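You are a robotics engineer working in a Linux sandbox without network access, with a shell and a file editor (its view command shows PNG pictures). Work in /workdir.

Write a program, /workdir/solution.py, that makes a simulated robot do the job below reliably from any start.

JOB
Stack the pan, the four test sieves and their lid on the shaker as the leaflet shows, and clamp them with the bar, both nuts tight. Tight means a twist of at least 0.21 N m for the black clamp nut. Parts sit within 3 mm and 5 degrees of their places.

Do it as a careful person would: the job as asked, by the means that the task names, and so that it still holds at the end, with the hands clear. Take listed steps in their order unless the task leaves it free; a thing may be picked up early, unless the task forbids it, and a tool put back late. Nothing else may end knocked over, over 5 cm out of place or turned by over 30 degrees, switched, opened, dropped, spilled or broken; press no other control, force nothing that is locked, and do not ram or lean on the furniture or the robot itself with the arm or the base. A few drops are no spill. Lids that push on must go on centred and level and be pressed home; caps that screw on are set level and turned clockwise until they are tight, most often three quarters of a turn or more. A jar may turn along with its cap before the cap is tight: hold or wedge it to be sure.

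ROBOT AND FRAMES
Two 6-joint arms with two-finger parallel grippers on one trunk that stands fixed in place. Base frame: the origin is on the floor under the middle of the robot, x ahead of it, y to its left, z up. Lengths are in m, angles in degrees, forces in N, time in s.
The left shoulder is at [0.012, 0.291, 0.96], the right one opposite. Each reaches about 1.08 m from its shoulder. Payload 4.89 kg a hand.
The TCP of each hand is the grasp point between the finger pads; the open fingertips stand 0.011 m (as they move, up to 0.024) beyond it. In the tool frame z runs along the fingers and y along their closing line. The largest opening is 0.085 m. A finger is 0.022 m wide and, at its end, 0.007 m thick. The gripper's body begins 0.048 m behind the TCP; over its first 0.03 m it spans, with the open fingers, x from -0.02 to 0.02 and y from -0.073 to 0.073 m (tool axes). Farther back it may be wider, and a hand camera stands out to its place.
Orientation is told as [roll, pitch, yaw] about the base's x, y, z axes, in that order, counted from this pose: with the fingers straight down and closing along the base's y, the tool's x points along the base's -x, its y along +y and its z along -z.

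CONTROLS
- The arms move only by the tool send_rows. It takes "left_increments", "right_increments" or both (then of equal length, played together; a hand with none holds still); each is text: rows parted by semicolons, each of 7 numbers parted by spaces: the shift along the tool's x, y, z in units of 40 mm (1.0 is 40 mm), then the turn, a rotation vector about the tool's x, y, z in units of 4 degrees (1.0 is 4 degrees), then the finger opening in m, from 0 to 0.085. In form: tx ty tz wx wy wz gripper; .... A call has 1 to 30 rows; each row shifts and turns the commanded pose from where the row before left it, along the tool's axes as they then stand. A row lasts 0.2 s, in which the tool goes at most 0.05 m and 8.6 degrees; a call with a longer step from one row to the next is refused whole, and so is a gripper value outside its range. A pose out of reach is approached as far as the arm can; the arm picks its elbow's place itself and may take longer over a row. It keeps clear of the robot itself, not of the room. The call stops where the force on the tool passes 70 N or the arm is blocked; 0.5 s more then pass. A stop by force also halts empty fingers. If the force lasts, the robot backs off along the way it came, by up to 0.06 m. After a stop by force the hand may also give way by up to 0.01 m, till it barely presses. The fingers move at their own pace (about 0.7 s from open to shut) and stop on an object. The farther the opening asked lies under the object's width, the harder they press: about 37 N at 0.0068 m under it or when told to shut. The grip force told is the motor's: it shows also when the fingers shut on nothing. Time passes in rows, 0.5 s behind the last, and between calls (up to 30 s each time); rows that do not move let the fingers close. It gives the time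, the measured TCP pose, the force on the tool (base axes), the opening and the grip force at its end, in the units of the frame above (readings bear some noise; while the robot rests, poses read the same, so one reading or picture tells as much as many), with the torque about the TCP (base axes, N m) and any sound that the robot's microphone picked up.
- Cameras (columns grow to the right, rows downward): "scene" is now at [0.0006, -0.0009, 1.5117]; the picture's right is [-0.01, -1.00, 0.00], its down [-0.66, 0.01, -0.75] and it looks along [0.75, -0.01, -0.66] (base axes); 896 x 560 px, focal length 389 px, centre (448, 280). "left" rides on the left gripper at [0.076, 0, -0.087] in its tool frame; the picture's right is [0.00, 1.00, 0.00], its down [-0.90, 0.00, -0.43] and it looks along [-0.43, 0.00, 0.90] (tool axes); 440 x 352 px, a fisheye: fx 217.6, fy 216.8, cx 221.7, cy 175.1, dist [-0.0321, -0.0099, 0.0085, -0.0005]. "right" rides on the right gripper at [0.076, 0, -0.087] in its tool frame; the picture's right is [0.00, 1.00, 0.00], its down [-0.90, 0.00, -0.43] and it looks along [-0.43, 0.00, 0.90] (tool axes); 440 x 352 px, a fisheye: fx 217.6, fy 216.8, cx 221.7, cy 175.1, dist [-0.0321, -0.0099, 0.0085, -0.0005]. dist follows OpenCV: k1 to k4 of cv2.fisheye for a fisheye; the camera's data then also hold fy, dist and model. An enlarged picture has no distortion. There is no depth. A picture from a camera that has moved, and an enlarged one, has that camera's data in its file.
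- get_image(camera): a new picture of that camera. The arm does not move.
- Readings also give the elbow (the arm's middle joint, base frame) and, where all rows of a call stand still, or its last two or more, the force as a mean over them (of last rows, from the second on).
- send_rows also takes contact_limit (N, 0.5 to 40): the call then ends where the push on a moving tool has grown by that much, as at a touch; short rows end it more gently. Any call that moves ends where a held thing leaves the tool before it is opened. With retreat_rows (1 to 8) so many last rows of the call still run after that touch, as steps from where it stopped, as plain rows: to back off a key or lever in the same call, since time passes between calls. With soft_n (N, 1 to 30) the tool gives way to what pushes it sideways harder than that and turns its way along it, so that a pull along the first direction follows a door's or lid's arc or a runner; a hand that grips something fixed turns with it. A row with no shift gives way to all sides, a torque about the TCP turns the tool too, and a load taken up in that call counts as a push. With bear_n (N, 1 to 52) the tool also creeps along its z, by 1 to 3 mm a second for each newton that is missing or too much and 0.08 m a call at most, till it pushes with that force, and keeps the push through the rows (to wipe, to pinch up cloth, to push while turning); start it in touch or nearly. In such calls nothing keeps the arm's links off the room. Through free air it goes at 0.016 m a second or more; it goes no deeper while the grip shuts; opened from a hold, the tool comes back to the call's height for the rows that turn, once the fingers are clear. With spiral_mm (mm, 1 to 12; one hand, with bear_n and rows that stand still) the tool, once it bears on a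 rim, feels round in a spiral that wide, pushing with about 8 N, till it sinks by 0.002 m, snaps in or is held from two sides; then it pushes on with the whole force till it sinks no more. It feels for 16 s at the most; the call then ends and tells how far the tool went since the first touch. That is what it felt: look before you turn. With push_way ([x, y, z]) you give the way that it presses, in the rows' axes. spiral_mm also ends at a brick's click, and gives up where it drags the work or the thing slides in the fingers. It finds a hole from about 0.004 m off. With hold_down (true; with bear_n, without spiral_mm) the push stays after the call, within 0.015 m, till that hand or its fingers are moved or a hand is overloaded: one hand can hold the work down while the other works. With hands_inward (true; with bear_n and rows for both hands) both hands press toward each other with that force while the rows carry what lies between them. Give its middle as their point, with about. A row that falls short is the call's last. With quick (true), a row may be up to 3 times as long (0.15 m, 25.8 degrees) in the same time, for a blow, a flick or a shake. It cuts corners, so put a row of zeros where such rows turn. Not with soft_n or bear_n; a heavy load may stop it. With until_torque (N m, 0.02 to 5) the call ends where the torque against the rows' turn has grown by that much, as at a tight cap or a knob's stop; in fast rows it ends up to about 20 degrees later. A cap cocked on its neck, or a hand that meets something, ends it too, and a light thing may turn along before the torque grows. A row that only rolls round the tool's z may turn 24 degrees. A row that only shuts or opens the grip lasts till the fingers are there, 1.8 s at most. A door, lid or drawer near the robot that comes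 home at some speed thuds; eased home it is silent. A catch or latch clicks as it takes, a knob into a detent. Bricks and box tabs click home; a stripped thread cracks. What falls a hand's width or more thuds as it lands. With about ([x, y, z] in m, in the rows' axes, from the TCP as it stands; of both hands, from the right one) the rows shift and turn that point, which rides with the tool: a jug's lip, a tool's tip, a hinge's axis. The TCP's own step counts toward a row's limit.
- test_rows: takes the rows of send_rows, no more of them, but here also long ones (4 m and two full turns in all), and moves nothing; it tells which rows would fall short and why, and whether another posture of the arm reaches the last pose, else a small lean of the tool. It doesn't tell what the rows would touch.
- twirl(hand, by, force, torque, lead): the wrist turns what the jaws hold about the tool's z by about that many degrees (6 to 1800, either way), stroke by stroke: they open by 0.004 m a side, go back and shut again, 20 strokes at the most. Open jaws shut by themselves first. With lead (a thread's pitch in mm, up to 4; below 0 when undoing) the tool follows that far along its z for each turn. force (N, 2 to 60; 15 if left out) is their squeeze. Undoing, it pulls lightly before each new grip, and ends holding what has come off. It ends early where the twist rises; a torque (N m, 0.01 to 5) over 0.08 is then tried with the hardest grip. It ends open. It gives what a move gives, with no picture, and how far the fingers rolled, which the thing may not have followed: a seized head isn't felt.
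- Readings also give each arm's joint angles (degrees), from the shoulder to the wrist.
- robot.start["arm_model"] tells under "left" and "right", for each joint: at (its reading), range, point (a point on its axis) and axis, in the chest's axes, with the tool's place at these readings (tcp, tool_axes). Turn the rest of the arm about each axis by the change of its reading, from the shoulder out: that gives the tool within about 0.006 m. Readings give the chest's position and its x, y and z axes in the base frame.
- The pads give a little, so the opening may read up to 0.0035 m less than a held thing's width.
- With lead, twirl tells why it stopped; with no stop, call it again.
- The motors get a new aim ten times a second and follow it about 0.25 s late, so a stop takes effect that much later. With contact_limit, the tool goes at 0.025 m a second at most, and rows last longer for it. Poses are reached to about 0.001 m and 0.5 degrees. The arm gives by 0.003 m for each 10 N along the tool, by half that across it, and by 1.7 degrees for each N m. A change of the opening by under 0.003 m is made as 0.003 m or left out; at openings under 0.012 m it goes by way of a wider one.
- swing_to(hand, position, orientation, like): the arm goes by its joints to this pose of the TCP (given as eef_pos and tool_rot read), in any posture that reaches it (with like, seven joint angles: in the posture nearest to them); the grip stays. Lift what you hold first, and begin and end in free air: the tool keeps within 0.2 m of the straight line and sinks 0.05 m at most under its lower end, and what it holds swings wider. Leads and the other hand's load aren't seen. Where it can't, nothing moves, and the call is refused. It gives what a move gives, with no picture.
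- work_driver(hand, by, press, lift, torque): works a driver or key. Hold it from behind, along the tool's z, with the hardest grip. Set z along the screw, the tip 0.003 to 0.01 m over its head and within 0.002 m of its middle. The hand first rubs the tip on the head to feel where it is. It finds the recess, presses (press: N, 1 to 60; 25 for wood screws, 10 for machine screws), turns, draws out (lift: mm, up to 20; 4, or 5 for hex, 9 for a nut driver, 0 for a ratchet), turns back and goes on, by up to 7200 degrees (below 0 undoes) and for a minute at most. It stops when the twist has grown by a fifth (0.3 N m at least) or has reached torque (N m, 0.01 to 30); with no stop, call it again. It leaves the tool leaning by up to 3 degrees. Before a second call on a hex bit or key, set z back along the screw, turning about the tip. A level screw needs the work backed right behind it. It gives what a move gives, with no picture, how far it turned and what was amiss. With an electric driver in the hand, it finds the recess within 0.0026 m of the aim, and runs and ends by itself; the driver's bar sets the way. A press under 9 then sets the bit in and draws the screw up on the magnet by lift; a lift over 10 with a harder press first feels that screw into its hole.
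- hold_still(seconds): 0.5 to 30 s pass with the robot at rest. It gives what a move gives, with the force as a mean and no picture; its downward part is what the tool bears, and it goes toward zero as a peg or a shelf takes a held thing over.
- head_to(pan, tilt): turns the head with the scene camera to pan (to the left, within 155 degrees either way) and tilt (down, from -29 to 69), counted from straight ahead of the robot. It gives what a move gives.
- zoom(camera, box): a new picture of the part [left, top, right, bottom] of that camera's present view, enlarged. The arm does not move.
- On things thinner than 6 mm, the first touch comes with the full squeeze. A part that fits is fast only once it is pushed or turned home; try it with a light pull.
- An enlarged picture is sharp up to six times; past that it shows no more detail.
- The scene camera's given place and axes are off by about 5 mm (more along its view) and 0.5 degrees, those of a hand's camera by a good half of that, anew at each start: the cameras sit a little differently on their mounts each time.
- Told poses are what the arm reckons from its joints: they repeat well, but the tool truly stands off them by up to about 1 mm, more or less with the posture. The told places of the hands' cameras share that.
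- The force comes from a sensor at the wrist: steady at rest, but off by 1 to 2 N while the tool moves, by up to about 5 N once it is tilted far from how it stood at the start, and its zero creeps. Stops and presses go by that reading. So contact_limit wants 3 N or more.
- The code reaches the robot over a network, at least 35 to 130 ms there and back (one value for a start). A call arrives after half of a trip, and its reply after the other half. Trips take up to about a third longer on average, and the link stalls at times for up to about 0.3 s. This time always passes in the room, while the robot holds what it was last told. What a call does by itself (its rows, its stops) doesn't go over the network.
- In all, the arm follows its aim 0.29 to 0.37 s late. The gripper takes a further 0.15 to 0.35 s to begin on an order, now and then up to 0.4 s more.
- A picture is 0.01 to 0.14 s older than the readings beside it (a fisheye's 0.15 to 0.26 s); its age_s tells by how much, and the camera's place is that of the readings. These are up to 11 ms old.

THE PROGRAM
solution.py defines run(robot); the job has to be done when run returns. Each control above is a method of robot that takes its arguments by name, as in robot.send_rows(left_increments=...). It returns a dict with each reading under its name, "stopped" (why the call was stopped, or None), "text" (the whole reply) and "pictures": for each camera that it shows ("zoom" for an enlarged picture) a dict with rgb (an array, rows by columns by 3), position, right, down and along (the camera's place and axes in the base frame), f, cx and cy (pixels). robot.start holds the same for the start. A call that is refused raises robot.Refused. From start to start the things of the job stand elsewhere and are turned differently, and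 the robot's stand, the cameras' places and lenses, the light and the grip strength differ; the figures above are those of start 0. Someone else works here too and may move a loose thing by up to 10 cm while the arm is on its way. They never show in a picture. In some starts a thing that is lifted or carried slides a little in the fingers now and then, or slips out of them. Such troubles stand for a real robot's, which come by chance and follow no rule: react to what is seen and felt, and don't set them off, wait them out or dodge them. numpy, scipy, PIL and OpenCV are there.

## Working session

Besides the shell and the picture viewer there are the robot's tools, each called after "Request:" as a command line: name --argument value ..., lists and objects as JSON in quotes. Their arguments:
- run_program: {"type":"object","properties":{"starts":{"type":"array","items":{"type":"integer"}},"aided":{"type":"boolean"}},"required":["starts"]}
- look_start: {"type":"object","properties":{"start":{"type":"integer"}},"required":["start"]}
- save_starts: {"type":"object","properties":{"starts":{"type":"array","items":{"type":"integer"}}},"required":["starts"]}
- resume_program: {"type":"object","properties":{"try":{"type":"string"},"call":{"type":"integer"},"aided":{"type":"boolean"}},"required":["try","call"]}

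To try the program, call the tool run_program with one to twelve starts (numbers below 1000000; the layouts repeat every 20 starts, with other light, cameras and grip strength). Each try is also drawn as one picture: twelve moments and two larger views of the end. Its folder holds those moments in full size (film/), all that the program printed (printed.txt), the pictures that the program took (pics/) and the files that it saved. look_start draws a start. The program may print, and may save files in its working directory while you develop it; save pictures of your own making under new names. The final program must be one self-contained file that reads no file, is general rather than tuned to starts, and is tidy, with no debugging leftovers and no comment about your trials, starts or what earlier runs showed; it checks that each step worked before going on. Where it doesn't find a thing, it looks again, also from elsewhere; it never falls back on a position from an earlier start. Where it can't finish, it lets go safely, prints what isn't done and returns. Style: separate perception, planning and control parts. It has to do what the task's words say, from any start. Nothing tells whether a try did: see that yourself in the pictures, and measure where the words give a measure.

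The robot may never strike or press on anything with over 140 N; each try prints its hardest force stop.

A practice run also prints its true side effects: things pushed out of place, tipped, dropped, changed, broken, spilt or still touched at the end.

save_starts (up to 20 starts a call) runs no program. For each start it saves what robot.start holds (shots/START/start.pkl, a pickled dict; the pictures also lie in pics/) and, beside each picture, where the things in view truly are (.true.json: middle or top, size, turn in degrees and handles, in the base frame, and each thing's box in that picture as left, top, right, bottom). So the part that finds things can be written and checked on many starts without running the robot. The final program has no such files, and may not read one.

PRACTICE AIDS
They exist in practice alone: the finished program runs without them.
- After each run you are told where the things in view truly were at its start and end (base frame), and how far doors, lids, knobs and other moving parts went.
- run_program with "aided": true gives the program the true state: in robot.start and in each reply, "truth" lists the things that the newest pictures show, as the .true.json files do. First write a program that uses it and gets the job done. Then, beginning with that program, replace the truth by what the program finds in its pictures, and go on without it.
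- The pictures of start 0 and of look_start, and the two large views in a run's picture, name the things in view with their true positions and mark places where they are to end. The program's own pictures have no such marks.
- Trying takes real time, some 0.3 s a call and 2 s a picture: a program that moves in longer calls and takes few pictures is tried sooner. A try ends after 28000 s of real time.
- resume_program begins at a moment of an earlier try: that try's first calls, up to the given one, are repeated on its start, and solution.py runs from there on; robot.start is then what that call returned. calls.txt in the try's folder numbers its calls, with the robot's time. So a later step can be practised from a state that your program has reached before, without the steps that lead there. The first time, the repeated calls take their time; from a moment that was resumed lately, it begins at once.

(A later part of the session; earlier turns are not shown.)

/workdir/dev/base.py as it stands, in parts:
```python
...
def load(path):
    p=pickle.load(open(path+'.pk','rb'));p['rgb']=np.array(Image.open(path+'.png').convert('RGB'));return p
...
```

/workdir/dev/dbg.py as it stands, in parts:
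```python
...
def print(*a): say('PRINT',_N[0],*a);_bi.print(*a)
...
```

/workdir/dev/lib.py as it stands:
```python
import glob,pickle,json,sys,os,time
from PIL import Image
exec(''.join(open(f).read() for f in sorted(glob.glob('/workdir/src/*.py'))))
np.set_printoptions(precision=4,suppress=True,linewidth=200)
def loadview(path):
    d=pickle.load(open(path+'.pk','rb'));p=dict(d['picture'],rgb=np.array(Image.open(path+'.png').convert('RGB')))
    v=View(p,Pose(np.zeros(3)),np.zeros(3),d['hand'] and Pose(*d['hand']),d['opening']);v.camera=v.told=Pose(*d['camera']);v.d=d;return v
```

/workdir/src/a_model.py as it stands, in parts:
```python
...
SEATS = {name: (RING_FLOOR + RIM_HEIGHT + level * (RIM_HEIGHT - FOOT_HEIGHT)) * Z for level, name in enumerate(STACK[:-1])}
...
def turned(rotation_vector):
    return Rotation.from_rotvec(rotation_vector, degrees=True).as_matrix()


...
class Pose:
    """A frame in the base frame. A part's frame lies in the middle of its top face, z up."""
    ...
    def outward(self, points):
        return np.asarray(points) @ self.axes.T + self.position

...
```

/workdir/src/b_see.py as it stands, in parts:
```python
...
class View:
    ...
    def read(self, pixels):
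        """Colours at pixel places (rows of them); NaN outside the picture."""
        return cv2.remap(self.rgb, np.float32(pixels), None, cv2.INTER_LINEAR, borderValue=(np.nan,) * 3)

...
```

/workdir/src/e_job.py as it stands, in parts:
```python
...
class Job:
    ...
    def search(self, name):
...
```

```bash
cd /workdir; for s in 31 32; do grep -hE "^(DESCENT|HARD|PRINT|STROKES|== (run|tig))" runs/019_start$s/log.txt | cut -c1-200; done; grep -B14 -A32 "PRINT.*held thing" runs/019_start32/log.txt | cut -c1-220
```

```text
== run_down nut left from call 179
STROKES left -22.5 75.0 cost 3.7 [  0. -10.   0.]
DESCENT 183 nut left 0.00
DESCENT 241 nut left 6.91
== run_down nut right from call 261
STROKES right 22.5 52.5 cost 6.1 [  0. -20.   0.]
DESCENT 265 nut right 0.00
DESCENT 351 nut right 7.33
== tighten nut left from call 352
STROKES left -22.5 75.0 cost 3.6 [  0. -10.   0.]
HARD 364 [-0.01 -0.01  0.01 -0.    0.04  0.07  0.03 -0.04] 0.08
HARD 373 [-0.03  0.26  0.14  0.11  0.36  0.3   0.27 -0.03] 0.33
HARD 382 [-0.01  0.32  0.14  0.14  0.53  0.43  0.32 -0.03] 0.46
DESCENT 384 nut left 7.49
PRINT 385 the nut left stands a twist of 0.33 N m
== tighten nut right from call 385
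STROKES right 22.5 52.5 cost 6.0 [  0. -15.   0.]
HARD 397 [ 0.01  0.04  0.5   0.36  0.25  0.06  0.35 -0.11] 0.46
HARD 406 [ 0.03 -0.03  0.19  0.35  0.27  0.2   0.07 -0.09] 0.34
DESCENT 408 nut right 7.19
PRINT 409 the nut right stands a twist of 0.34 N m
== tighten nut left from call 409
STROKES left -22.5 75.0 cost 3.6 [  0. -10.   0.]
HARD 421 [0.   0.38 0.34 0.16 0.41 0.35 0.3  0.  ] 0.38
HARD 430 [-0.01  0.36  0.31  0.21  0.3   0.45  0.37 -0.03] 0.40
DESCENT 432 nut left 7.31
PRINT 433 the nut left stands a twist of 0.38 N m
PRINT 434 The stack is clamped.
PRINT 153 the left hand did not get there: stopped in row 5 (left hand): the held thing left the tool; the commanded pose is now the measured one; trying again
== run_down nut left from call 196
STROKES left -22.5 75.0 cost 3.7 [  0. -10.   0.]
DESCENT 200 nut left 0.00
DESCENT 258 nut left 6.91
== run_down nut right from call 303
STROKES right 22.5 52.5 cost 6.1 [  0. -20.   0.]
DESCENT 307 nut right 0.00
DESCENT 393 nut right 7.12
== tighten nut left from call 394
STROKES left -22.5 75.0 cost 3.6 [ 0. -5.  0.]
HARD 406 [-0.03  0.05  0.06  0.06  0.06  0.1   0.11  0.  ] 0.10
HARD 415 [-0.01  0.3   0.46  0.57  0.48  0.36  0.43  0.01] 0.47
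HARD 424 [-0.02  0.28  0.39  0.63  0.48  0.37  0.23  0.01] 0.48
DESCENT 426 nut left 7.96
PRINT 427 the nut left stands a twist of 0.47 N m
== tighten nut right from call 427
STROKES right 22.5 52.5 cost 5.9 [  0. -15.   0.]
HARD 439 [-0.01  0.6   0.44  0.48  0.3   0.5   0.64  0.01] 0.60
HARD 448 [-0.03  0.38  0.66  0.51  0.37  0.27  0.49  0.01] 0.51
DESCENT 450 nut right 7.35
PRINT 451 the nut right stands a twist of 0.51 N m
== tighten nut left from call 451
STROKES left -22.5 75.0 cost 3.6 [  0. -10.   0.]
HARD 463 [-0.    0.43  0.2   0.5   0.55  0.45  0.19  0.01] 0.49
HARD 472 [-0.03  0.46  0.31  0.53  0.55  0.43  0.4   0.03] 0.51
DESCENT 474 nut left 7.66
PRINT 475 the nut left stands a twist of 0.49 N m
PRINT 476 The stack is clamped.
== install bar from call 140
PLAN bar left cost 2.16 tool [ 0. 20. 60.] [ 0. 20. 90.]
 #141 281.7 send r n26  [0.501, -0.5811, 1.1202] [0.0, 0.1, -0.3] F [-0.4, 0.4, 0.0] T [-0.07, -0.03, -0.01] w 0.045 0.1 
 #142 288.0 send l n23  [0.8737, 0.0575, 0.9963] [0.0, 19.9, 89.8] F [-0.3, 0.1, 0.4] T [0.0, -0.04, 0.04] w 0.0601 0.0 
  fit 144 rod at [0.874  0.0506 0.7931] d [0.1 0.1 0.4] [0. 0. 0.] lean 0.0 sup 0.69 
 #145 291.5 send l n12  [0.6969, 0.0343, 0.8232] [-0.1, 19.8, 59.8] F [-0.6, 0.4, 1.1] T [-0.02, -0.11, 0.05] w 0.0601 0.0 
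  find 146 bar [0.696  0.0285 0.7632] -30 like 1.08
  fit 147 bar at [0.6951 0.0284 0.7625] d [-0.9 -0.1 -0.7] [0.  0.  1.5] lean 0.0 sup 0.82 err [-0.9  0.4 -0.5] tilt 0
 #148 293.9 send l n2 {'contact_limit': 6} [0.6987, 0.0352, 0.8107] [-0.1, 19.8, 61.4] F [-0.3, 0.3, 0.6] T [-0.02, -0.06, 0.04] w 0.0601 0.0 
 #149 296.2 send l n8 {'contact_limit': 6} [0.699, 0.0351, 0.7779] [-0.1, 19.8, 61.4] F [-0.8, -0.5, 1.1] T [0.09, -0.13, 0.05] w 0.0601 0.1 
 #150 298.4 send l n1  [0.6991, 0.0351, 0.778] [-0.1, 19.8, 61.4] F [-0.4, 0.7, 1.2] T [0.05, -0.05, 0.05] w 0.0381 39.9 
 #151 300.1 send l n5  [0.6995, 0.0353, 0.8234] [-0.2, 19.8, 61.4] F [0.2, 0.2, -1.7] T [-0.03, 0.0, 0.0] w 0.0381 39.6 
  held 152 bar at [0.6943 0.0282 0.8075] d [-1.2 -0.4 -0.4] [ 0.6 -0.8 -0.1] lean 1.0 sup 0.80 err [-1.7  0.2 -0.5] tilt 0
 #153 301.9 send l n15  [0.7194, 0.0393, 0.9119] [0.1, 19.9, 66.7] F [-0.1, 0.1, 0.6] T [0.01, -0.02, 0.02] w 0.0 32.8 stopped in row 5 (left hand): the held thing left the tool; the commanded pose is now the measured on
PRINT 153 the left hand did not get there: stopped in row 5 (left hand): the held thing left the tool; the commanded pose is now the measured one; trying again
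 #154 303.6 send l n1  [0.7199, 0.0395, 0.9118] [0.1, 19.9, 66.8] F [0.0, 0.0, 0.6] T [0.02, -0.02, 0.01] w 0.0605 0.1 
 #155 305.6 send l n6  [0.7195, 0.0396, 0.9574] [0.1, 19.9, 66.8] F [0.2, -0.2, 0.5] T [0.04, 0.0, 0.01] w 0.0605 0.1 
 #156 310.9 send l n20  [0.6557, 0.0668, 0.9419] [0.2, -5.0, -30.9] F [-0.1, 0.3, -0.8] T [-0.04, -0.03, 0.01] w 0.0853 0.1 
  find 157 bar [0.6943 0.0293 0.7632] -30 like 1.15
  fit 158 bar at [0.695  0.029  0.7619] d [ 0.7 -0.3 -1.3] [0.  0.  0.5] lean 0.0 sup 0.85 err [-1.  -0.  -1.1] tilt 0
PLAN bar left cost 2.16 tool [-0. 20. 60.] [ 0. 20. 90.]
 #159 318.3 send l n24  [0.8739, 0.0584, 0.9966] [0.1, 19.9, 89.8] F [-0.9, -0.1, 1.5] T [0.08, -0.1, 0.08] w 0.0605 0.0 
  fit 161 rod at [0.874  0.0507 0.7936] d [0.  0.3 0.9] [0. 0. 0.] lean 0.0 sup 0.70 
 #162 322.1 send l n13  [0.6992, 0.0358, 0.8226] [0.0, 20.1, 60.4] F [-0.4, 0.0, 1.7] T [0.05, -0.09, 0.04] w 0.0601 0.1 
  find 163 bar [0.6955 0.0295 0.7632] -30 like 1.22
  fit 164 bar at [0.6947 0.0296 0.7625] d [-0.8  0.1 -0.7] [0.  0.  0.6] lean 0.0 sup 0.82 err [-1.3  0.6 -0.5] tilt 0
 #165 324.5 send l n2 {'contact_limit': 6} [0.6984, 0.0365, 0.8109] [0.0, 20.2, 60.4] F [-0.2, 0.5, 0.5] T [-0.06, -0.08, 0.04] w 0.0601 0.0 
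 #166 326.8 send l n8 {'contact_limit': 6} [0.6987, 0.036, 0.778] [0.0, 20.1, 60.4] F [-0.2, 0.5, 1.1] T [-0.03, -0.07, 0.05] w 0.0601 0.0 
 #167 329.2 send l n1  [0.6987, 0.036, 0.7782] [-0.1, 20.1, 60.4] F [0.0, -0.1, 1.1] T [-0.08, 0.01, 0.01] w 0.0381 39.4 
 #168 331.0 send l n5  [0.6987, 0.0363, 0.824] [0.0, 20.1, 60.4] F [0.0, -0.2, -0.7] T [0.07, -0.04, 0.0] w 0.0381 39.9 
  held 169 bar at [0.6936 0.0297 0.8082] d [-1.1 -0.2 -0.2] [ 0.6 -0.8 -0.1] lean 1.0 sup 0.80 err [-1.4  0.7 -0.8] tilt 0
 #170 335.0 send l n15  [0.8758, 0.0592, 0.998] [0.4, 20.8, 90.0] F [-0.2, -0.4, -0.2] T [0.12, -0.03, 0.04] w 0.0381 39.2 
  held 171 bar at [0.8744 0.0517 0.9835] d [-0.1  1.   1.3] [ 0.4 -0.8  0.1] lean 1.0 sup 0.82 err [-1.6  0.7 -0.5] tilt 1
 #172 336.9 send l n4  [0.8759, 0.059, 0.9927] [0.9, 21.4, 90.1] F [-0.3, -0.5, -0.3] T [0.15, -0.05, 0.04] w 0.0381 39.0 
 #173 341.9 send l n22 {'contact_limit': 8} [0.875, 0.0581, 0.958] [0.9, 21.4, 90.1] F [-0.3, -0.4, 1.3] T [0.09, -0.04, 0.03] w 0.0381 39.1 stopped in row 22 (left hand): the force on the tool changed by as much as was 
  held 174 bar at [0.8737 0.0501 0.9406] d [ 0.3 -0.3 -3.1] [ 1.8 -0.  -0.2] lean 1.9 sup 0.81 err [-1.3  0.1  1.6] tilt 0
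SEAT 174 bar [-0.2 -0.6  0.5] lean 1.9 True
 #175 346.8 send l n19  [0.8752, 0.0581, 0.958] [0.9, 21.4, 90.1] F [-0.1, 0.1, 1.6] T [0.15, -0.06, 0.02] w 0.0381 39.2 
 #176 348.3 send l n1  [0.8752, 0.0581, 0.9579] [0.9, 21.4, 90.1] F [-0.1, -0.2, 1.4] T [0.09, -0.05, 0.02] w 0.0605 0.1 
 #177 350.2 send l n6  [0.8743, 0.0579, 1.0029] [0.9, 21.4, 90.1] F [0.3, -0.2, 0.6] T [0.05, 0.05, 0.0] w 0.0605 0.0 
  fit 178 bar at [0.8741 0.0499 0.9382] d [ 0.2 -0.3 -2.4] [-0.2  0.3 -0.1] lean 1.6 sup 0.75 err [-0.9 -0.1 -0.8] tilt 0
SEAT 178 bar [ 0.2 -0.9 -1.9] lean 1.6 True
== install nut left from call 178
PLAN nut left left cost 0.15 tool [  0.  -5. -53.] [  0.  -5. -53.]
 #179 356.8 send l n28  [0.8724, 0.1254, 0.9975] [0.3, -4.9, -52.2] F [-0.6, 0.6, -0.2] T [-0.09, -0.09, 0.01] w 0.0505 0.2 
  fit 180 rod at [0.874  0.0505 0.7926] d [ 0.1  0.  -0.1] [0. 0. 0.] lean 0.0 sup 0.60 
 #181 360.1 send l n12  [0.7547, 0.2053, 0.8108] [0.3, -4.9, -52.2] F [-0.5, 0.0, -0.4] T [0.0, -0.08, 0.02] w 0.0505 0.0 
```

View /workdir/runs/019_start32/film.png

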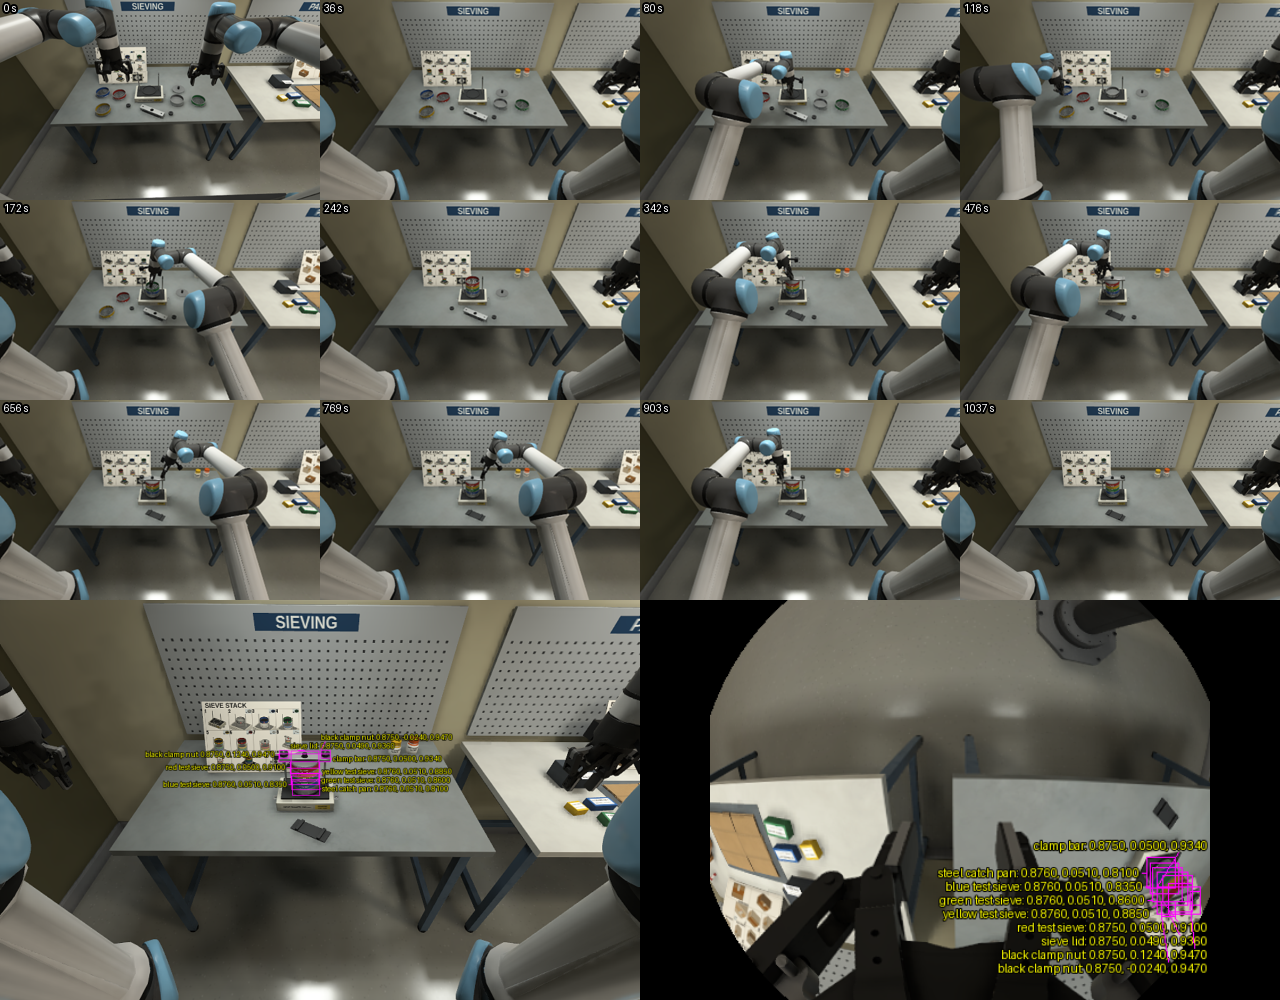

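```bash
cd /workdir && cat > dev/hist.py <<'EOF'
import pickle,glob,re,sys
for run in sorted(glob.glob('/workdir/runs/%s*'%sys.argv[1])):
  last=None;print(run)
  for f in sorted(glob.glob(run+'/v*_*0.pk'),key=lambda f:int(re.search(r'/v(\d+)_',f).group(1))):
    d=pickle.load(open(f,'rb'));now=dict(last or {})
    for t in d['truth'] or []:
        x,y,z=t['centre']
        if abs(x-.875)<.01 and abs(y-.05)<.01: now[t['name'].split()[-1 if t['name'].split()[0] in('steel','sieve','clamp') else 0]]=(round((x-.875)*1e3),round((y-.05)*1e3),round(z*1e3))
    if now!=last and now: print(' ',f.split('/')[-1][:8],' '.join('%s%s'%(k[:3],str(v).replace(' ','')) for k,v in now.items()))
    last=now
EOF
python3 dev/hist.py 019_start31; sed -n '/== install nut right/,/== run_down nut right/p' runs/019_start32/log.txt | cut -c1-200
```

```text
/workdir/runs/019_start31
  v041_rin pan(-1,0,829)
  v044_rin pan(0,0,810)
  v059_rin pan(0,0,810) blu(-1,1,854)
  v062_rin pan(0,0,810) blu(0,1,835)
  v078_rin pan(0,0,810) blu(0,1,835) gre(0,1,880)
  v081_rin pan(0,0,810) blu(0,1,835) gre(0,1,860)
  v097_rin pan(0,0,810) blu(0,1,835) gre(0,1,860) yel(0,1,903)
  v100_rin pan(0,0,810) blu(0,1,835) gre(0,1,860) yel(1,1,885)
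  v115_rin pan(0,0,810) blu(0,1,835) gre(0,1,860) yel(1,1,885) red(0,1,929)
  v118_rin pan(0,0,810) blu(0,1,835) gre(0,1,860) yel(1,1,885) red(1,1,910)
  v121_rin pan(1,-1,810) blu(1,-2,835) gre(1,-2,860) yel(1,-1,885) red(1,1,910)
  v134_lid pan(1,-1,810) blu(1,-2,835) gre(1,-2,860) yel(1,-1,885) red(1,1,910) lid(0,0,956)
  v137_lid pan(1,-1,810) blu(1,-2,835) gre(1,-2,860) yel(1,-1,885) red(1,1,910) lid(1,0,936)
  v154_bar pan(1,-1,810) blu(1,-2,835) gre(1,-2,860) yel(1,-1,885) red(1,1,910) lid(1,0,936) bar(1,1,979)
  v157_bar pan(1,-1,810) blu(1,-2,835) gre(1,-2,860) yel(1,-1,885) red(1,1,910) lid(1,0,936) bar(1,0,935)
  v161_bar pan(1,-1,810) blu(1,-2,835) gre(1,-2,860) yel(1,-1,885) red(1,1,910) lid(2,0,936) bar(1,0,934)
== install nut right from call 259
PLAN nut right right cost 0.87 tool [  0. -10.  22.] [  0. -10.  22.]
 #260 565.9 send l n22  [0.4982, 0.58, 1.1189] [0.2, 0.0, 0.2] F [0.5, 0.6, -0.6] T [-0.07, 0.07, 0.01] w 0.0415 0.0 
 #261 571.6 send r n24  [0.8743, -0.0274, 0.998] [0.2, -10.0, 22.2] F [-0.6, -0.1, 0.4] T [-0.01, -0.07, 0.0] w 0.0496 0.1 
  fit 262 rod at [0.8748 0.0506 0.7929] d [0.9 0.1 0.2] [0. 0. 0.] lean 0.0 sup 0.63 
 #263 575.2 send r n13  [0.6655, -0.1105, 0.8127] [0.2, -10.0, 22.2] F [-0.6, -0.2, 0.7] T [0.01, -0.08, -0.01] w 0.0496 0.0 
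  find 264 nut right [ 0.672  -0.1035  0.7572] -0 like 1.31
  fit 265 nut at [ 0.67   -0.1049  0.7583] d [-2.  -1.4  1.1] [0. 0. 0.] lean 0.0 sup 0.73 err [-1.   0.1  1.3] tilt 0
 #266 577.0 send r n2 {'contact_limit': 6} [0.6686, -0.108, 0.8016] [0.2, -10.0, 22.2] F [-0.5, -0.3, 0.9] T [0.01, -0.05, 0.02] w 0.0496 0.0 
 #267 579.3 send r n8 {'contact_limit': 6} [0.6687, -0.1079, 0.7688] [0.2, -10.0, 22.2] F [-0.3, 0.1, 0.8] T [-0.04, -0.05, 0.0] w 0.0496 0.0 
 #268 580.8 send r n1  [0.6687, -0.1079, 0.7689] [0.1, -10.0, 22.2] F [-0.8, 0.1, 1.2] T [-0.06, -0.12, -0.02] w 0.0319 40.1 
 #269 582.5 send r n5  [0.6686, -0.108, 0.8143] [0.2, -10.0, 22.2] F [-0.3, -0.4, -0.1] T [0.04, -0.04, -0.02] w 0.0319 39.5 
  held 270 nut at [ 0.6705 -0.1062  0.8028] d [ 0.7 -1.3 -0.9] [ 0.8 -0.2 -0. ] lean 0.9 sup 0.72 err [-1.5  0.8 -0.2] tilt 1
 #271 586.9 send r n16  [0.8735, -0.0264, 0.9981] [-0.3, -9.7, 21.8] F [-0.8, 0.2, 0.8] T [-0.07, -0.1, -0.02] w 0.0319 39.5 
  held 272 nut at [ 0.8754 -0.0247  0.9871] d [-0.1  0.1  0.5] [0.2 0.2 0. ] lean 0.5 sup 0.71 err [-1.6  0.3  0.1] tilt 0
 #273 588.6 send r n3  [0.8737, -0.0258, 0.9948] [-0.8, -9.5, 21.9] F [-0.9, -0.2, 0.4] T [0.01, -0.12, -0.01] w 0.0319 39.8 
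 #274 591.1 send r n13 {'contact_limit': 8} [0.8727, -0.0249, 0.9847] [-0.8, -9.4, 21.9] F [-2.2, 0.3, 0.1] T [-0.02, -0.06, -0.01] w 0.0319 39.5 stopped in row 10 (right hand): the force on the tool 
  held 275 nut at [ 0.8746 -0.0236  0.9737] d [ 0.1 -0.3 -0. ] [-0.6 -0.2  0. ] lean 0.6 sup 0.72 err [-1.4  0.4  0.7] tilt 0
SEAT 275 nut right [-0.1 -0.2  9.8] lean 0.6 False
 #276 593.3 send r n5  [0.8734, -0.0257, 0.9992] [-0.8, -9.5, 21.9] F [-0.5, -0.2, 0.1] T [0.01, -0.07, -0.01] w 0.0319 40.0 
  held 277 nut at [ 0.8755 -0.0239  0.9879] d [ 0.2  0.4 -0.3] [-0.1 -0.1  0. ] lean 0.7 sup 0.73 err [-0.5  1.1  0.9] tilt 0
 #278 594.9 send r n3  [0.8731, -0.0257, 0.9956] [0.0, -9.7, 22.1] F [-0.8, 0.1, 0.3] T [-0.02, -0.11, -0.02] w 0.0319 40.3 
 #279 597.4 send r n13 {'contact_limit': 8} [0.8729, -0.0253, 0.9846] [0.0, -9.7, 22.1] F [-0.9, 0.1, 0.4] T [0.0, -0.01, 0.01] w 0.0319 40.0 stopped in row 9 (right hand): the force on the tool chang
  held 280 nut at [ 0.8748 -0.0236  0.9733] d [-0.2 -0.2 -0. ] [0.3 0.2 0. ] lean 0.4 sup 0.72 err [-1.2  0.4  0.3] tilt 1
SEAT 280 nut right [ 0.1 -0.3  9.3] lean 0.4 False
 #281 599.4 send r n5  [0.8739, -0.0253, 0.999] [0.0, -9.7, 22.1] F [-1.0, -0.3, 0.3] T [0.02, -0.12, -0.01] w 0.0319 40.4 
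  held 282 nut at [ 0.8756 -0.024   0.9879] d [-0.2 -0.4  0.2] [-0.  0.  0.] lean 0.4 sup 0.71 err [-1.4 -0.  -0.1] tilt 1
 #283 601.4 send r n4  [0.8755, -0.025, 0.995] [-0.5, -9.5, 22.2] F [-1.1, -0.3, 0.5] T [0.01, -0.15, 0.02] w 0.0319 39.7 
 #284 603.7 send r n13 {'contact_limit': 8} [0.8754, -0.0254, 0.9865] [-0.5, -9.5, 22.2] F [-0.9, -0.3, 1.6] T [0.02, -0.1, 0.01] w 0.0319 39.9 stopped in row 9 (right hand): the force on the tool cha
  held 285 nut at [ 0.8775 -0.0236  0.9754] d [ 0.4  0.6 -0. ] [-0.1 -0.1  0. ] lean 0.3 sup 0.72 err [-0.5  0.4  0.4] tilt 0
SEAT 285 nut right [ 2.5 -1.3 11.4] lean 0.3 False
 #286 605.8 send r n5  [0.8753, -0.0252, 0.9985] [-0.5, -9.5, 22.2] F [-0.7, 0.2, 0.1] T [-0.06, -0.09, -0.02] w 0.0319 39.6 
  held 287 nut at [ 0.8774 -0.0237  0.9873] d [ 0.1 -0.3 -0. ] [ 0.2  0.  -0. ] lean 0.0 sup 0.71 err [-0.6  0.3  0.3] tilt 0
 #288 607.7 send r n4  [0.8737, -0.0243, 0.9945] [-0.5, -9.5, 22.2] F [-0.5, -0.1, 0.6] T [-0.01, -0.06, 0.0] w 0.0319 39.4 
 #289 610.0 send r n13 {'contact_limit': 8} [0.8735, -0.0245, 0.9856] [-0.5, -9.4, 22.2] F [-3.9, -0.7, 1.9] T [-0.02, -0.04, 0.01] w 0.0319 39.5 stopped in row 9 (right hand): the force on the tool c
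  held 290 nut at [ 0.8754 -0.023   0.9747] d [-0.2  0.   0.3] [-0.3  0.2  0. ] lean 0.5 sup 0.74 err [-0.6  0.   0.7] tilt 1
SEAT 290 nut right [ 0.9  0.1 10.8] lean 0.5 False
 #291 612.0 send r n5  [0.874, -0.0238, 0.9987] [-0.5, -9.5, 22.2] F [-1.3, -0.3, -0.2] T [0.03, -0.19, -0.02] w 0.0319 39.8 
  held 292 nut at [ 0.8759 -0.0222  0.9875] d [-0.1  0.1 -0.3] [ 0.  -0.2  0. ] lean 0.3 sup 0.71 err [-1.1  0.8  0.5] tilt 1
 #293 613.9 send r n4  [0.873, -0.0238, 0.9947] [-0.5, -9.5, 22.2] F [-0.6, -0.1, 0.5] T [-0.01, -0.07, 0.01] w 0.0319 40.2 
 #294 616.4 send r n13 {'contact_limit': 8} [0.8729, -0.0246, 0.9847] [-0.5, -9.5, 22.2] F [-0.7, -0.2, 0.2] T [0.01, -0.1, -0.02] w 0.0319 39.8 stopped in row 10 (right hand): the force on the tool c
  held 295 nut at [ 0.8746 -0.0229  0.9735] d [-0.2  0.1  0. ] [-0.4  1.3 -0. ] lean 1.4 sup 0.73 err [-1.4  1.1 -0.5] tilt 2
SEAT 295 nut right [0.1 0.4 9.6] lean 1.4 False
 #296 618.4 send r n5  [0.8733, -0.0238, 0.9983] [-0.5, -9.5, 22.2] F [-0.7, 0.3, 0.1] T [-0.06, -0.09, -0.02] w 0.0319 40.0 
  held 297 nut at [ 0.8755 -0.022   0.9875] d [0.5 0.1 0.3] [ 0.1 -0.  -0. ] lean 1.4 sup 0.71 err [-0.5  1.   0.5] tilt 2
 #298 620.2 send r n4  [0.8721, -0.0257, 0.9946] [-0.6, -10.7, 22.2] F [-0.8, -0.2, 0.3] T [0.0, -0.1, 0.0] w 0.0319 40.4 
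 #299 623.5 send r n13 {'contact_limit': 8} [0.8717, -0.0252, 0.9749] [-0.5, -10.9, 22.2] F [-0.4, 2.9, 6.9] T [-0.1, -0.06, 0.02] w 0.0319 40.1 
  held 300 nut at [ 0.8735 -0.0235  0.9643] d [-0.7 -0.1  0.1] [-0.  -0.2  0. ] lean 0.3 sup 0.70 err [-1.5  0.5  1.3] tilt 0
SEAT 300 nut right [-1.1  0.4  0.3] lean 0.3 True
 #301 625.6 send r n1  [0.8717, -0.0251, 0.9749] [-0.6, -10.8, 22.2] F [-0.9, -0.2, 1.1] T [-0.02, -0.1, 0.01] w 0.0496 0.0 
 #302 627.5 send r n6  [0.8717, -0.026, 1.0152] [-0.6, -10.8, 22.2] F [-0.7, 0.2, -0.1] T [-0.06, -0.12, -0.01] w 0.0496 0.0 
  fit 303 nut at [ 0.8737 -0.0235  0.9638] d [ 0.3 -0.1 -0.4] [-0.6  0.3 -0. ] lean 0.7 sup 0.66 err [-1.3  0.5  0.8] tilt 0
SEAT 303 nut right [-0.9  0.2 -0.1] lean 0.7 True
== run_down nut right from call 303
```

```bash
cd /workdir && sed -n '/== calibrate/,/== install lid/p' runs/019_start31/log.txt | grep -E "fit|held|SEAT|==|PLAN|contact_limit': 8" | cut -c1-170
```

```text
== calibrate from call 6
  fit 15 sha at [0.8748 0.0514 0.7918] d [-1.2  4.9 -0.7] [0.  0.  0.1] lean 0.0 sup 0.77 [1.4425 1.5375 1.5328] [-0.1397 -0.0172 -0.2044] 
  fit 24 sha at [0.8752 0.0494 0.793 ] d [ 0.4 -2.1  1.2] [ 0.   0.  -0.1] lean 0.0 sup 0.79 [ 1.05 -2.23 -0.87] [-0.0854  0.2008  0.2196] 
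== survey from call 24
== install pan from call 29
PLAN pan left cost 0.76 tool [ 0.  5. 82.] [ 0.  5. 82.]
  fit 31 sha at [0.8746 0.0514 0.7921] d [-0.2 -0.   0.4] [0. 0. 0.] lean 0.0 sup 0.77 
  fit 34 rin at [ 0.8014 -0.1719  0.7718] d [1.9 0.6 0.6] [0. 0. 0.] lean 0.0 sup 0.89 err [-0.6  1.1 -0.2] tilt 0
  held 39 rin at [ 0.8    -0.1715  0.8156] d [-0.8  0.2 -0.9] [ 0.1  0.4 -0. ] lean 0.6 sup 0.83 err [ 0.   0.5 -1.4] tilt 1
  held 41 rin at [0.8741 0.0512 0.845 ] d [0.1 0.5 0.1] [0.2 0.2 0. ] lean 0.2 sup 0.82 err [ 0.1  1.2 -1. ] tilt 0
 #43 101.8 send l n11 {'contact_limit': 8} [0.8248, 0.0587, 0.8321] [-0.9, 4.7, 82.5] F [-1.5, 0.2, 4.0] T [0.02, 0.04, 0.0] w 0.004 26.1 
  held 44 rin at [0.8741 0.0511 0.8257] d [-0.3 -0.5 -0.4] [-0.   0.1  0. ] lean 0.2 sup 0.84 err [-0.9  1.1 -0.3] tilt 0
SEAT 44 pan [-0.4  0.4  0.1] lean 0.2 True
  fit 47 rin at [0.8739 0.0513 0.8258] d [-0.1  0.2  0.2] [-0.1  0.1  0. ] lean 0.1 sup 0.89 err [-1.1  1.3 -0.2] tilt 0
SEAT 47 pan [-0.2  0.6  0.2] lean 0.1 True
== install blue from call 47
PLAN blue left cost 0.76 tool [ 0.  5. 82.] [ 0.  5. 82.]
  fit 49 rin at [0.8743 0.0512 0.8261] d [ 0.3 -0.1  0.3] [-0. -0. -0.] lean 0.1 sup 0.89 err [-0.7  1.2  0.1] tilt 0
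  fit 52 rin at [0.933  0.4132 0.7722] d [-0.   0.7  0.9] [0. 0. 0.] lean 0.0 sup 0.85 err [-1.   1.2  0.2] tilt 0
  held 57 rin at [0.9309 0.414  0.8172] d [-2.4  0.6  0.4] [ 0.2 -0.1 -0. ] lean 0.2 sup 0.87 err [-1.1  1.   0.2] tilt 0
  held 59 rin at [0.8739 0.0518 0.8699] d [-0.  -0.  -0.2] [ 0.  -0.1  0. ] lean 0.2 sup 0.87 err [-0.1  0.8 -1.1] tilt 0
 #61 131.6 send l n11 {'contact_limit': 8} [0.8254, 0.059, 0.8577] [0.1, 5.0, 82.6] F [-1.8, 0.3, 5.6] T [0.1, 0.03, 0.02] w 0.0028 25.1 
  held 62 rin at [0.874  0.0516 0.8512] d [-0.1 -0.3 -0.3] [0.1 0.  0. ] lean 0.3 sup 0.84 err [-1.   0.6 -0.8] tilt 0
SEAT 62 blue [0.1 0.6 0.4] lean 0.3 True
  fit 65 rin at [0.8743 0.0519 0.8511] d [ 0.3  0.2 -0.1] [0.1 0.3 0. ] lean 0.1 sup 0.87 err [-0.7  0.9  0.1] tilt 0
SEAT 65 blue [0.4 0.3 0.3] lean 0.1 True
== install green from call 65
PLAN green right cost 1.03 tool [  0.  10. -97.] [  0.  10. -97.]
  fit 68 rin at [0.874  0.0527 0.8505] d [-0.3  0.8 -0.6] [-0.1  0.1  0. ] lean 0.1 sup 0.87 err [-1.   1.7 -0.5] tilt 0
  fit 71 rin at [ 0.8963 -0.3205  0.7713] d [2.3 0.5 0. ] [0. 0. 0.] lean 0.0 sup 0.80 err [-0.7  1.5 -0.7] tilt 0
  held 76 rin at [ 0.8958 -0.3211  0.8162] d [-0.  -0.2  0.4] [-0.1  0.4  0. ] lean 0.6 sup 0.81 err [-0.2  1.9 -0.8] tilt 0
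  held 78 rin at [0.875  0.0522 0.8951] d [ 0.4  0.  -0.8] [-0. -0. -0.] lean 0.2 sup 0.81 err [ 0.   1.2 -0.9] tilt 0
 #80 172.6 send r n11 {'contact_limit': 8} [0.8244, 0.0541, 0.8845] [0.7, 10.0, -97.4] F [-0.7, 1.2, 3.7] T [-0.23, 0.02, 0.02] w 0.004 26.8 
  held 81 rin at [0.8745 0.0525 0.8755] d [-0.2 -0.2  0.4] [-0.1  0.1 -0. ] lean 0.1 sup 0.79 err [-0.5  1.5 -0.5] tilt 0
SEAT 81 green [-0.2  0.1  0.3] lean 0.1 True
  fit 84 rin at [0.8742 0.0526 0.8754] d [-0.3  0.1 -0.1] [-0.   0.2 -0. ] lean 0.1 sup 0.85 err [-0.8  1.6 -0.6] tilt 0
SEAT 84 green [-0.2 -0.2  0.1] lean 0.1 True
== install yellow from call 84
PLAN yellow left cost 0.76 tool [-0.  5. 60.] [-0.  5. 60.]
  fit 87 rin at [0.874  0.0519 0.8761] d [-0.1 -0.7  0.7] [ 0.2 -0.1 -0. ] lean 0.1 sup 0.88 err [-1.   0.9  0.1] tilt 0
  fit 90 rin at [0.7742 0.4124 0.7717] d [ 1.7 -0.1  0.4] [0. 0. 0.] lean 0.0 sup 0.84 err [-0.8  1.4 -0.3] tilt 0
  held 95 rin at [0.7728 0.4136 0.8176] d [-1.4  0.9  0.2] [ 0.3 -0.1  0. ] lean 0.4 sup 0.81 err [-1.2  0.6 -0.4] tilt 0
  held 97 rin at [0.874  0.0524 0.9192] d [-0.4  0.1 -0.3] [-0.   0.2  0. ] lean 0.1 sup 0.88 err [-1.   1.4 -0.8] tilt 0
 #99 211.2 send l n11 {'contact_limit': 8} [0.8329, 0.0773, 0.9067] [-0.2, 5.1, 60.1] F [-0.9, 0.3, 5.6] T [0.02, 0.02, 0.0] w 0.0044 27.4 
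  held 100 rin at [0.8751 0.0519 0.9008] d [ 0.3  0.2 -0.1] [0.1 0.  0. ] lean 0.2 sup 0.88 err [-0.9  0.9 -0.2] tilt 0
SEAT 100 yellow [ 0.7 -0.4  0. ] lean 0.2 True
  fit 103 rin at [0.875 0.052 0.901] d [-0.   0.1  0.2] [0.  0.2 0. ] lean 0.1 sup 0.87 err [-1.  1. -0.] tilt 0
SEAT 103 yellow [ 0.8 -0.4  0.2] lean 0.1 True
== install red from call 103
PLAN red left cost 0.76 tool [ 0.  5. 45.] [ 0.  5. 45.]
  fit 105 rin at [0.875  0.0521 0.9007] d [-0.1  0.1 -0.3] [-0. -0. -0.] lean 0.1 sup 0.88 err [-1.   1.1 -0.3] tilt 0
  fit 108 rin at [0.8898 0.2669 0.7718] d [ 0.3 -0.1  0.6] [0. 0. 0.] lean 0.0 sup 0.83 err [-1.2  0.9 -0.2] tilt 0
  held 113 rin at [0.8882 0.2698 0.8162] d [-1.8  3.2 -0.7] [0.6 0.9 0. ] lean 1.2 sup 0.85 err [-0.8  0.8 -1.8] tilt 1
  held 115 rin at [0.8745 0.0521 0.9443] d [ 0.1 -0.2 -0.5] [-0. -0. -0.] lean 0.2 sup 0.87 err [-0.5  1.1 -0.7] tilt 0
 #117 239.6 send l n11 {'contact_limit': 8} [0.8415, 0.0878, 0.9324] [-1.0, 4.4, 45.3] F [-1.8, 1.1, 5.5] T [-0.04, -0.03, 0.01] w 0.0032 25.4 
  held 118 rin at [0.8757 0.0527 0.9256] d [ 0.   0.2 -0.1] [-0.   0.1  0. ] lean 0.1 sup 0.86 err [-0.3  1.7 -0.4] tilt 0
SEAT 118 red [1.2 0.1 0.2] lean 0.1 True
  fit 121 rin at [0.8754 0.0521 0.926 ] d [-0.2 -0.6  0.4] [-0.1 -0.  -0. ] lean 0.1 sup 0.84 err [-0.6  1.1 -0. ] tilt 0
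SEAT 121 red [ 0.6 -0.2  0.6] lean 0.1 True
== install lid from call 121
```

```bash
cd /workdir && sed -n '/#117 /,/== install lid/p' runs/019_start31/log.txt | cut -c1-190; cat > dev/t10.py <<'EOF'
exec(open('/workdir/dev/lib.py').read())
import re
rows=[]
for run in sorted(glob.glob('/workdir/runs/01[6-9]*')+glob.glob('/workdir/runs/02*')):
    sts=sorted(glob.glob(run+'/state*'))
    if len(sts)<5: continue
    sh=Pose(*pickle.load(open(sts[3],'rb'))['shaker']);name=None;rod=None
    for l in open(run+'/log.txt'):
        m=re.match(r'== (\w+) ?(.*) from',l)
        if m: name=m.group(2) if m.group(1)=='install' else None
        if not(name and name.startswith('nut')): continue
        m=re.match(r'  fit (\d+) rod',l)
        if m: rod=loadview(run+'/v%03d_rod0'%int(m.group(1)))
        m=re.match(r'SEAT (\d+) nut.*True',l)
        if m and rod:
            v=loadview(run+'/v%03d_nut0'%int(m.group(1)));n=Pose(*v.d['fit']);F=turned(n.yaw*Z)
            tip=Pose(*rod.d['fit']).outward(SEATS[name]);nom=sh.outward(SEATS[name])
            cam=(v.camera.position-n.position)@F
            print(run[-2:],name,'rod',((tip-nom)@F*1e3).round(1),'nut',((n.position-nom)@F*1e3).round(1),'diff',((n.position-tip)@F*1e3).round(1),'cam',(cam*1e3).round(),'shz %.1f'%((sh.position[2]-.7925)*1e3));rod=None
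EOF
python3 dev/t10.py
```

```text
 #117 239.6 send l n11 {'contact_limit': 8} [0.8415, 0.0878, 0.9324] [-1.0, 4.4, 45.3] F [-1.8, 1.1, 5.5] T [-0.04, -0.03, 0.01] w 0.0032 25.4 
  held 118 rin at [0.8757 0.0527 0.9256] d [ 0.   0.2 -0.1] [-0.   0.1  0. ] lean 0.1 sup 0.86 err [-0.3  1.7 -0.4] tilt 0
SEAT 118 red [1.2 0.1 0.2] lean 0.1 True
 #119 241.7 send l n1  [0.8414, 0.0877, 0.9325] [-0.9, 4.5, 45.2] F [-0.3, 0.0, -0.1] T [0.02, -0.05, 0.02] w 0.024 0.1 
 #120 243.7 send l n6  [0.8416, 0.0877, 0.9737] [-0.9, 4.5, 45.2] F [-1.2, 0.4, -0.4] T [-0.05, -0.17, 0.0] w 0.024 0.1 
  fit 121 rin at [0.8754 0.0521 0.926 ] d [-0.2 -0.6  0.4] [-0.1 -0.  -0. ] lean 0.1 sup 0.84 err [-0.6  1.1 -0. ] tilt 0
SEAT 121 red [ 0.6 -0.2  0.6] lean 0.1 True
== install lid from call 121
21 nut left rod [ 1.5 -0.4 -0.1] nut [0.3 0.1 0.9] diff [-1.2  0.5  1. ] cam [-87.  -0.  87.] shz 0.2
21 nut right rod [ 0.6 -0.5  0.1] nut [-0.5 -0.4  0.5] diff [-1.   0.1  0.5] cam [-89.  -2.  86.] shz 0.2
22 nut left rod [ 0.1  0.1 -0.2] nut [-0.8  0.1  0.1] diff [-0.9  0.   0.3] cam [-87.  -3.  90.] shz -0.3
22 nut right rod [ 0.5  0.6 -0. ] nut [-0.3  0.7  0.2] diff [-0.9  0.1  0.2] cam [-92.   1.  82.] shz -0.3
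23 nut left rod [ 0.9 -0.3 -0.2] nut [-0.2  0.   0.4] diff [-1.1  0.3  0.6] cam [-84.   0.  90.] shz -0.7
23 nut right rod [ 0.   0.7 -0.1] nut [-0.7  1.  -0.2] diff [-0.8  0.2 -0.1] cam [-102.   -3.   73.] shz -0.7
29 nut left rod [ 0.2  0.2 -0.4] nut [-0.4  0.2 -0.1] diff [-0.5 -0.1  0.3] cam [-82.  -1.  91.] shz -0.3
29 nut right rod [0.8 0.5 0.2] nut [-0.1  0.7  0.7] diff [-0.9  0.2  0.5] cam [-91.  -0.  87.] shz -0.3
30 nut left rod [ 2.3 -0.6 -0.2] nut [ 1.1 -0.8  0.6] diff [-1.2 -0.1  0.8] cam [-83.  -1.  85.] shz -0.7
30 nut right rod [-1.2  0.  -0.2] nut [-2.  -0.1 -0.3] diff [-0.9 -0.1 -0.1] cam [-92.  -3.  83.] shz -0.7
31 nut left rod [ 0.6 -0.  -0.2] nut [-0.3 -0.1 -0.1] diff [-1.  -0.1  0.1] cam [-82.   2.  90.] shz -0.7
31 nut right rod [ 0.3  0.1 -0.1] nut [-0.7 -0.1  0.2] diff [-1.  -0.2  0.3] cam [-95.   0.  83.] shz -0.7
32 nut left rod [ 0.   0.1 -0.1] nut [-0.9  0.3 -0.2] diff [-0.9  0.2 -0. ] cam [-85.  -1.  88.] shz 0.2
32 nut right rod [ 0.9 -0.2  0.2] nut [-0.2  0.1  0.6] diff [-1.1  0.4  0.3] cam [-92.   4.  82.] shz 0.2
```

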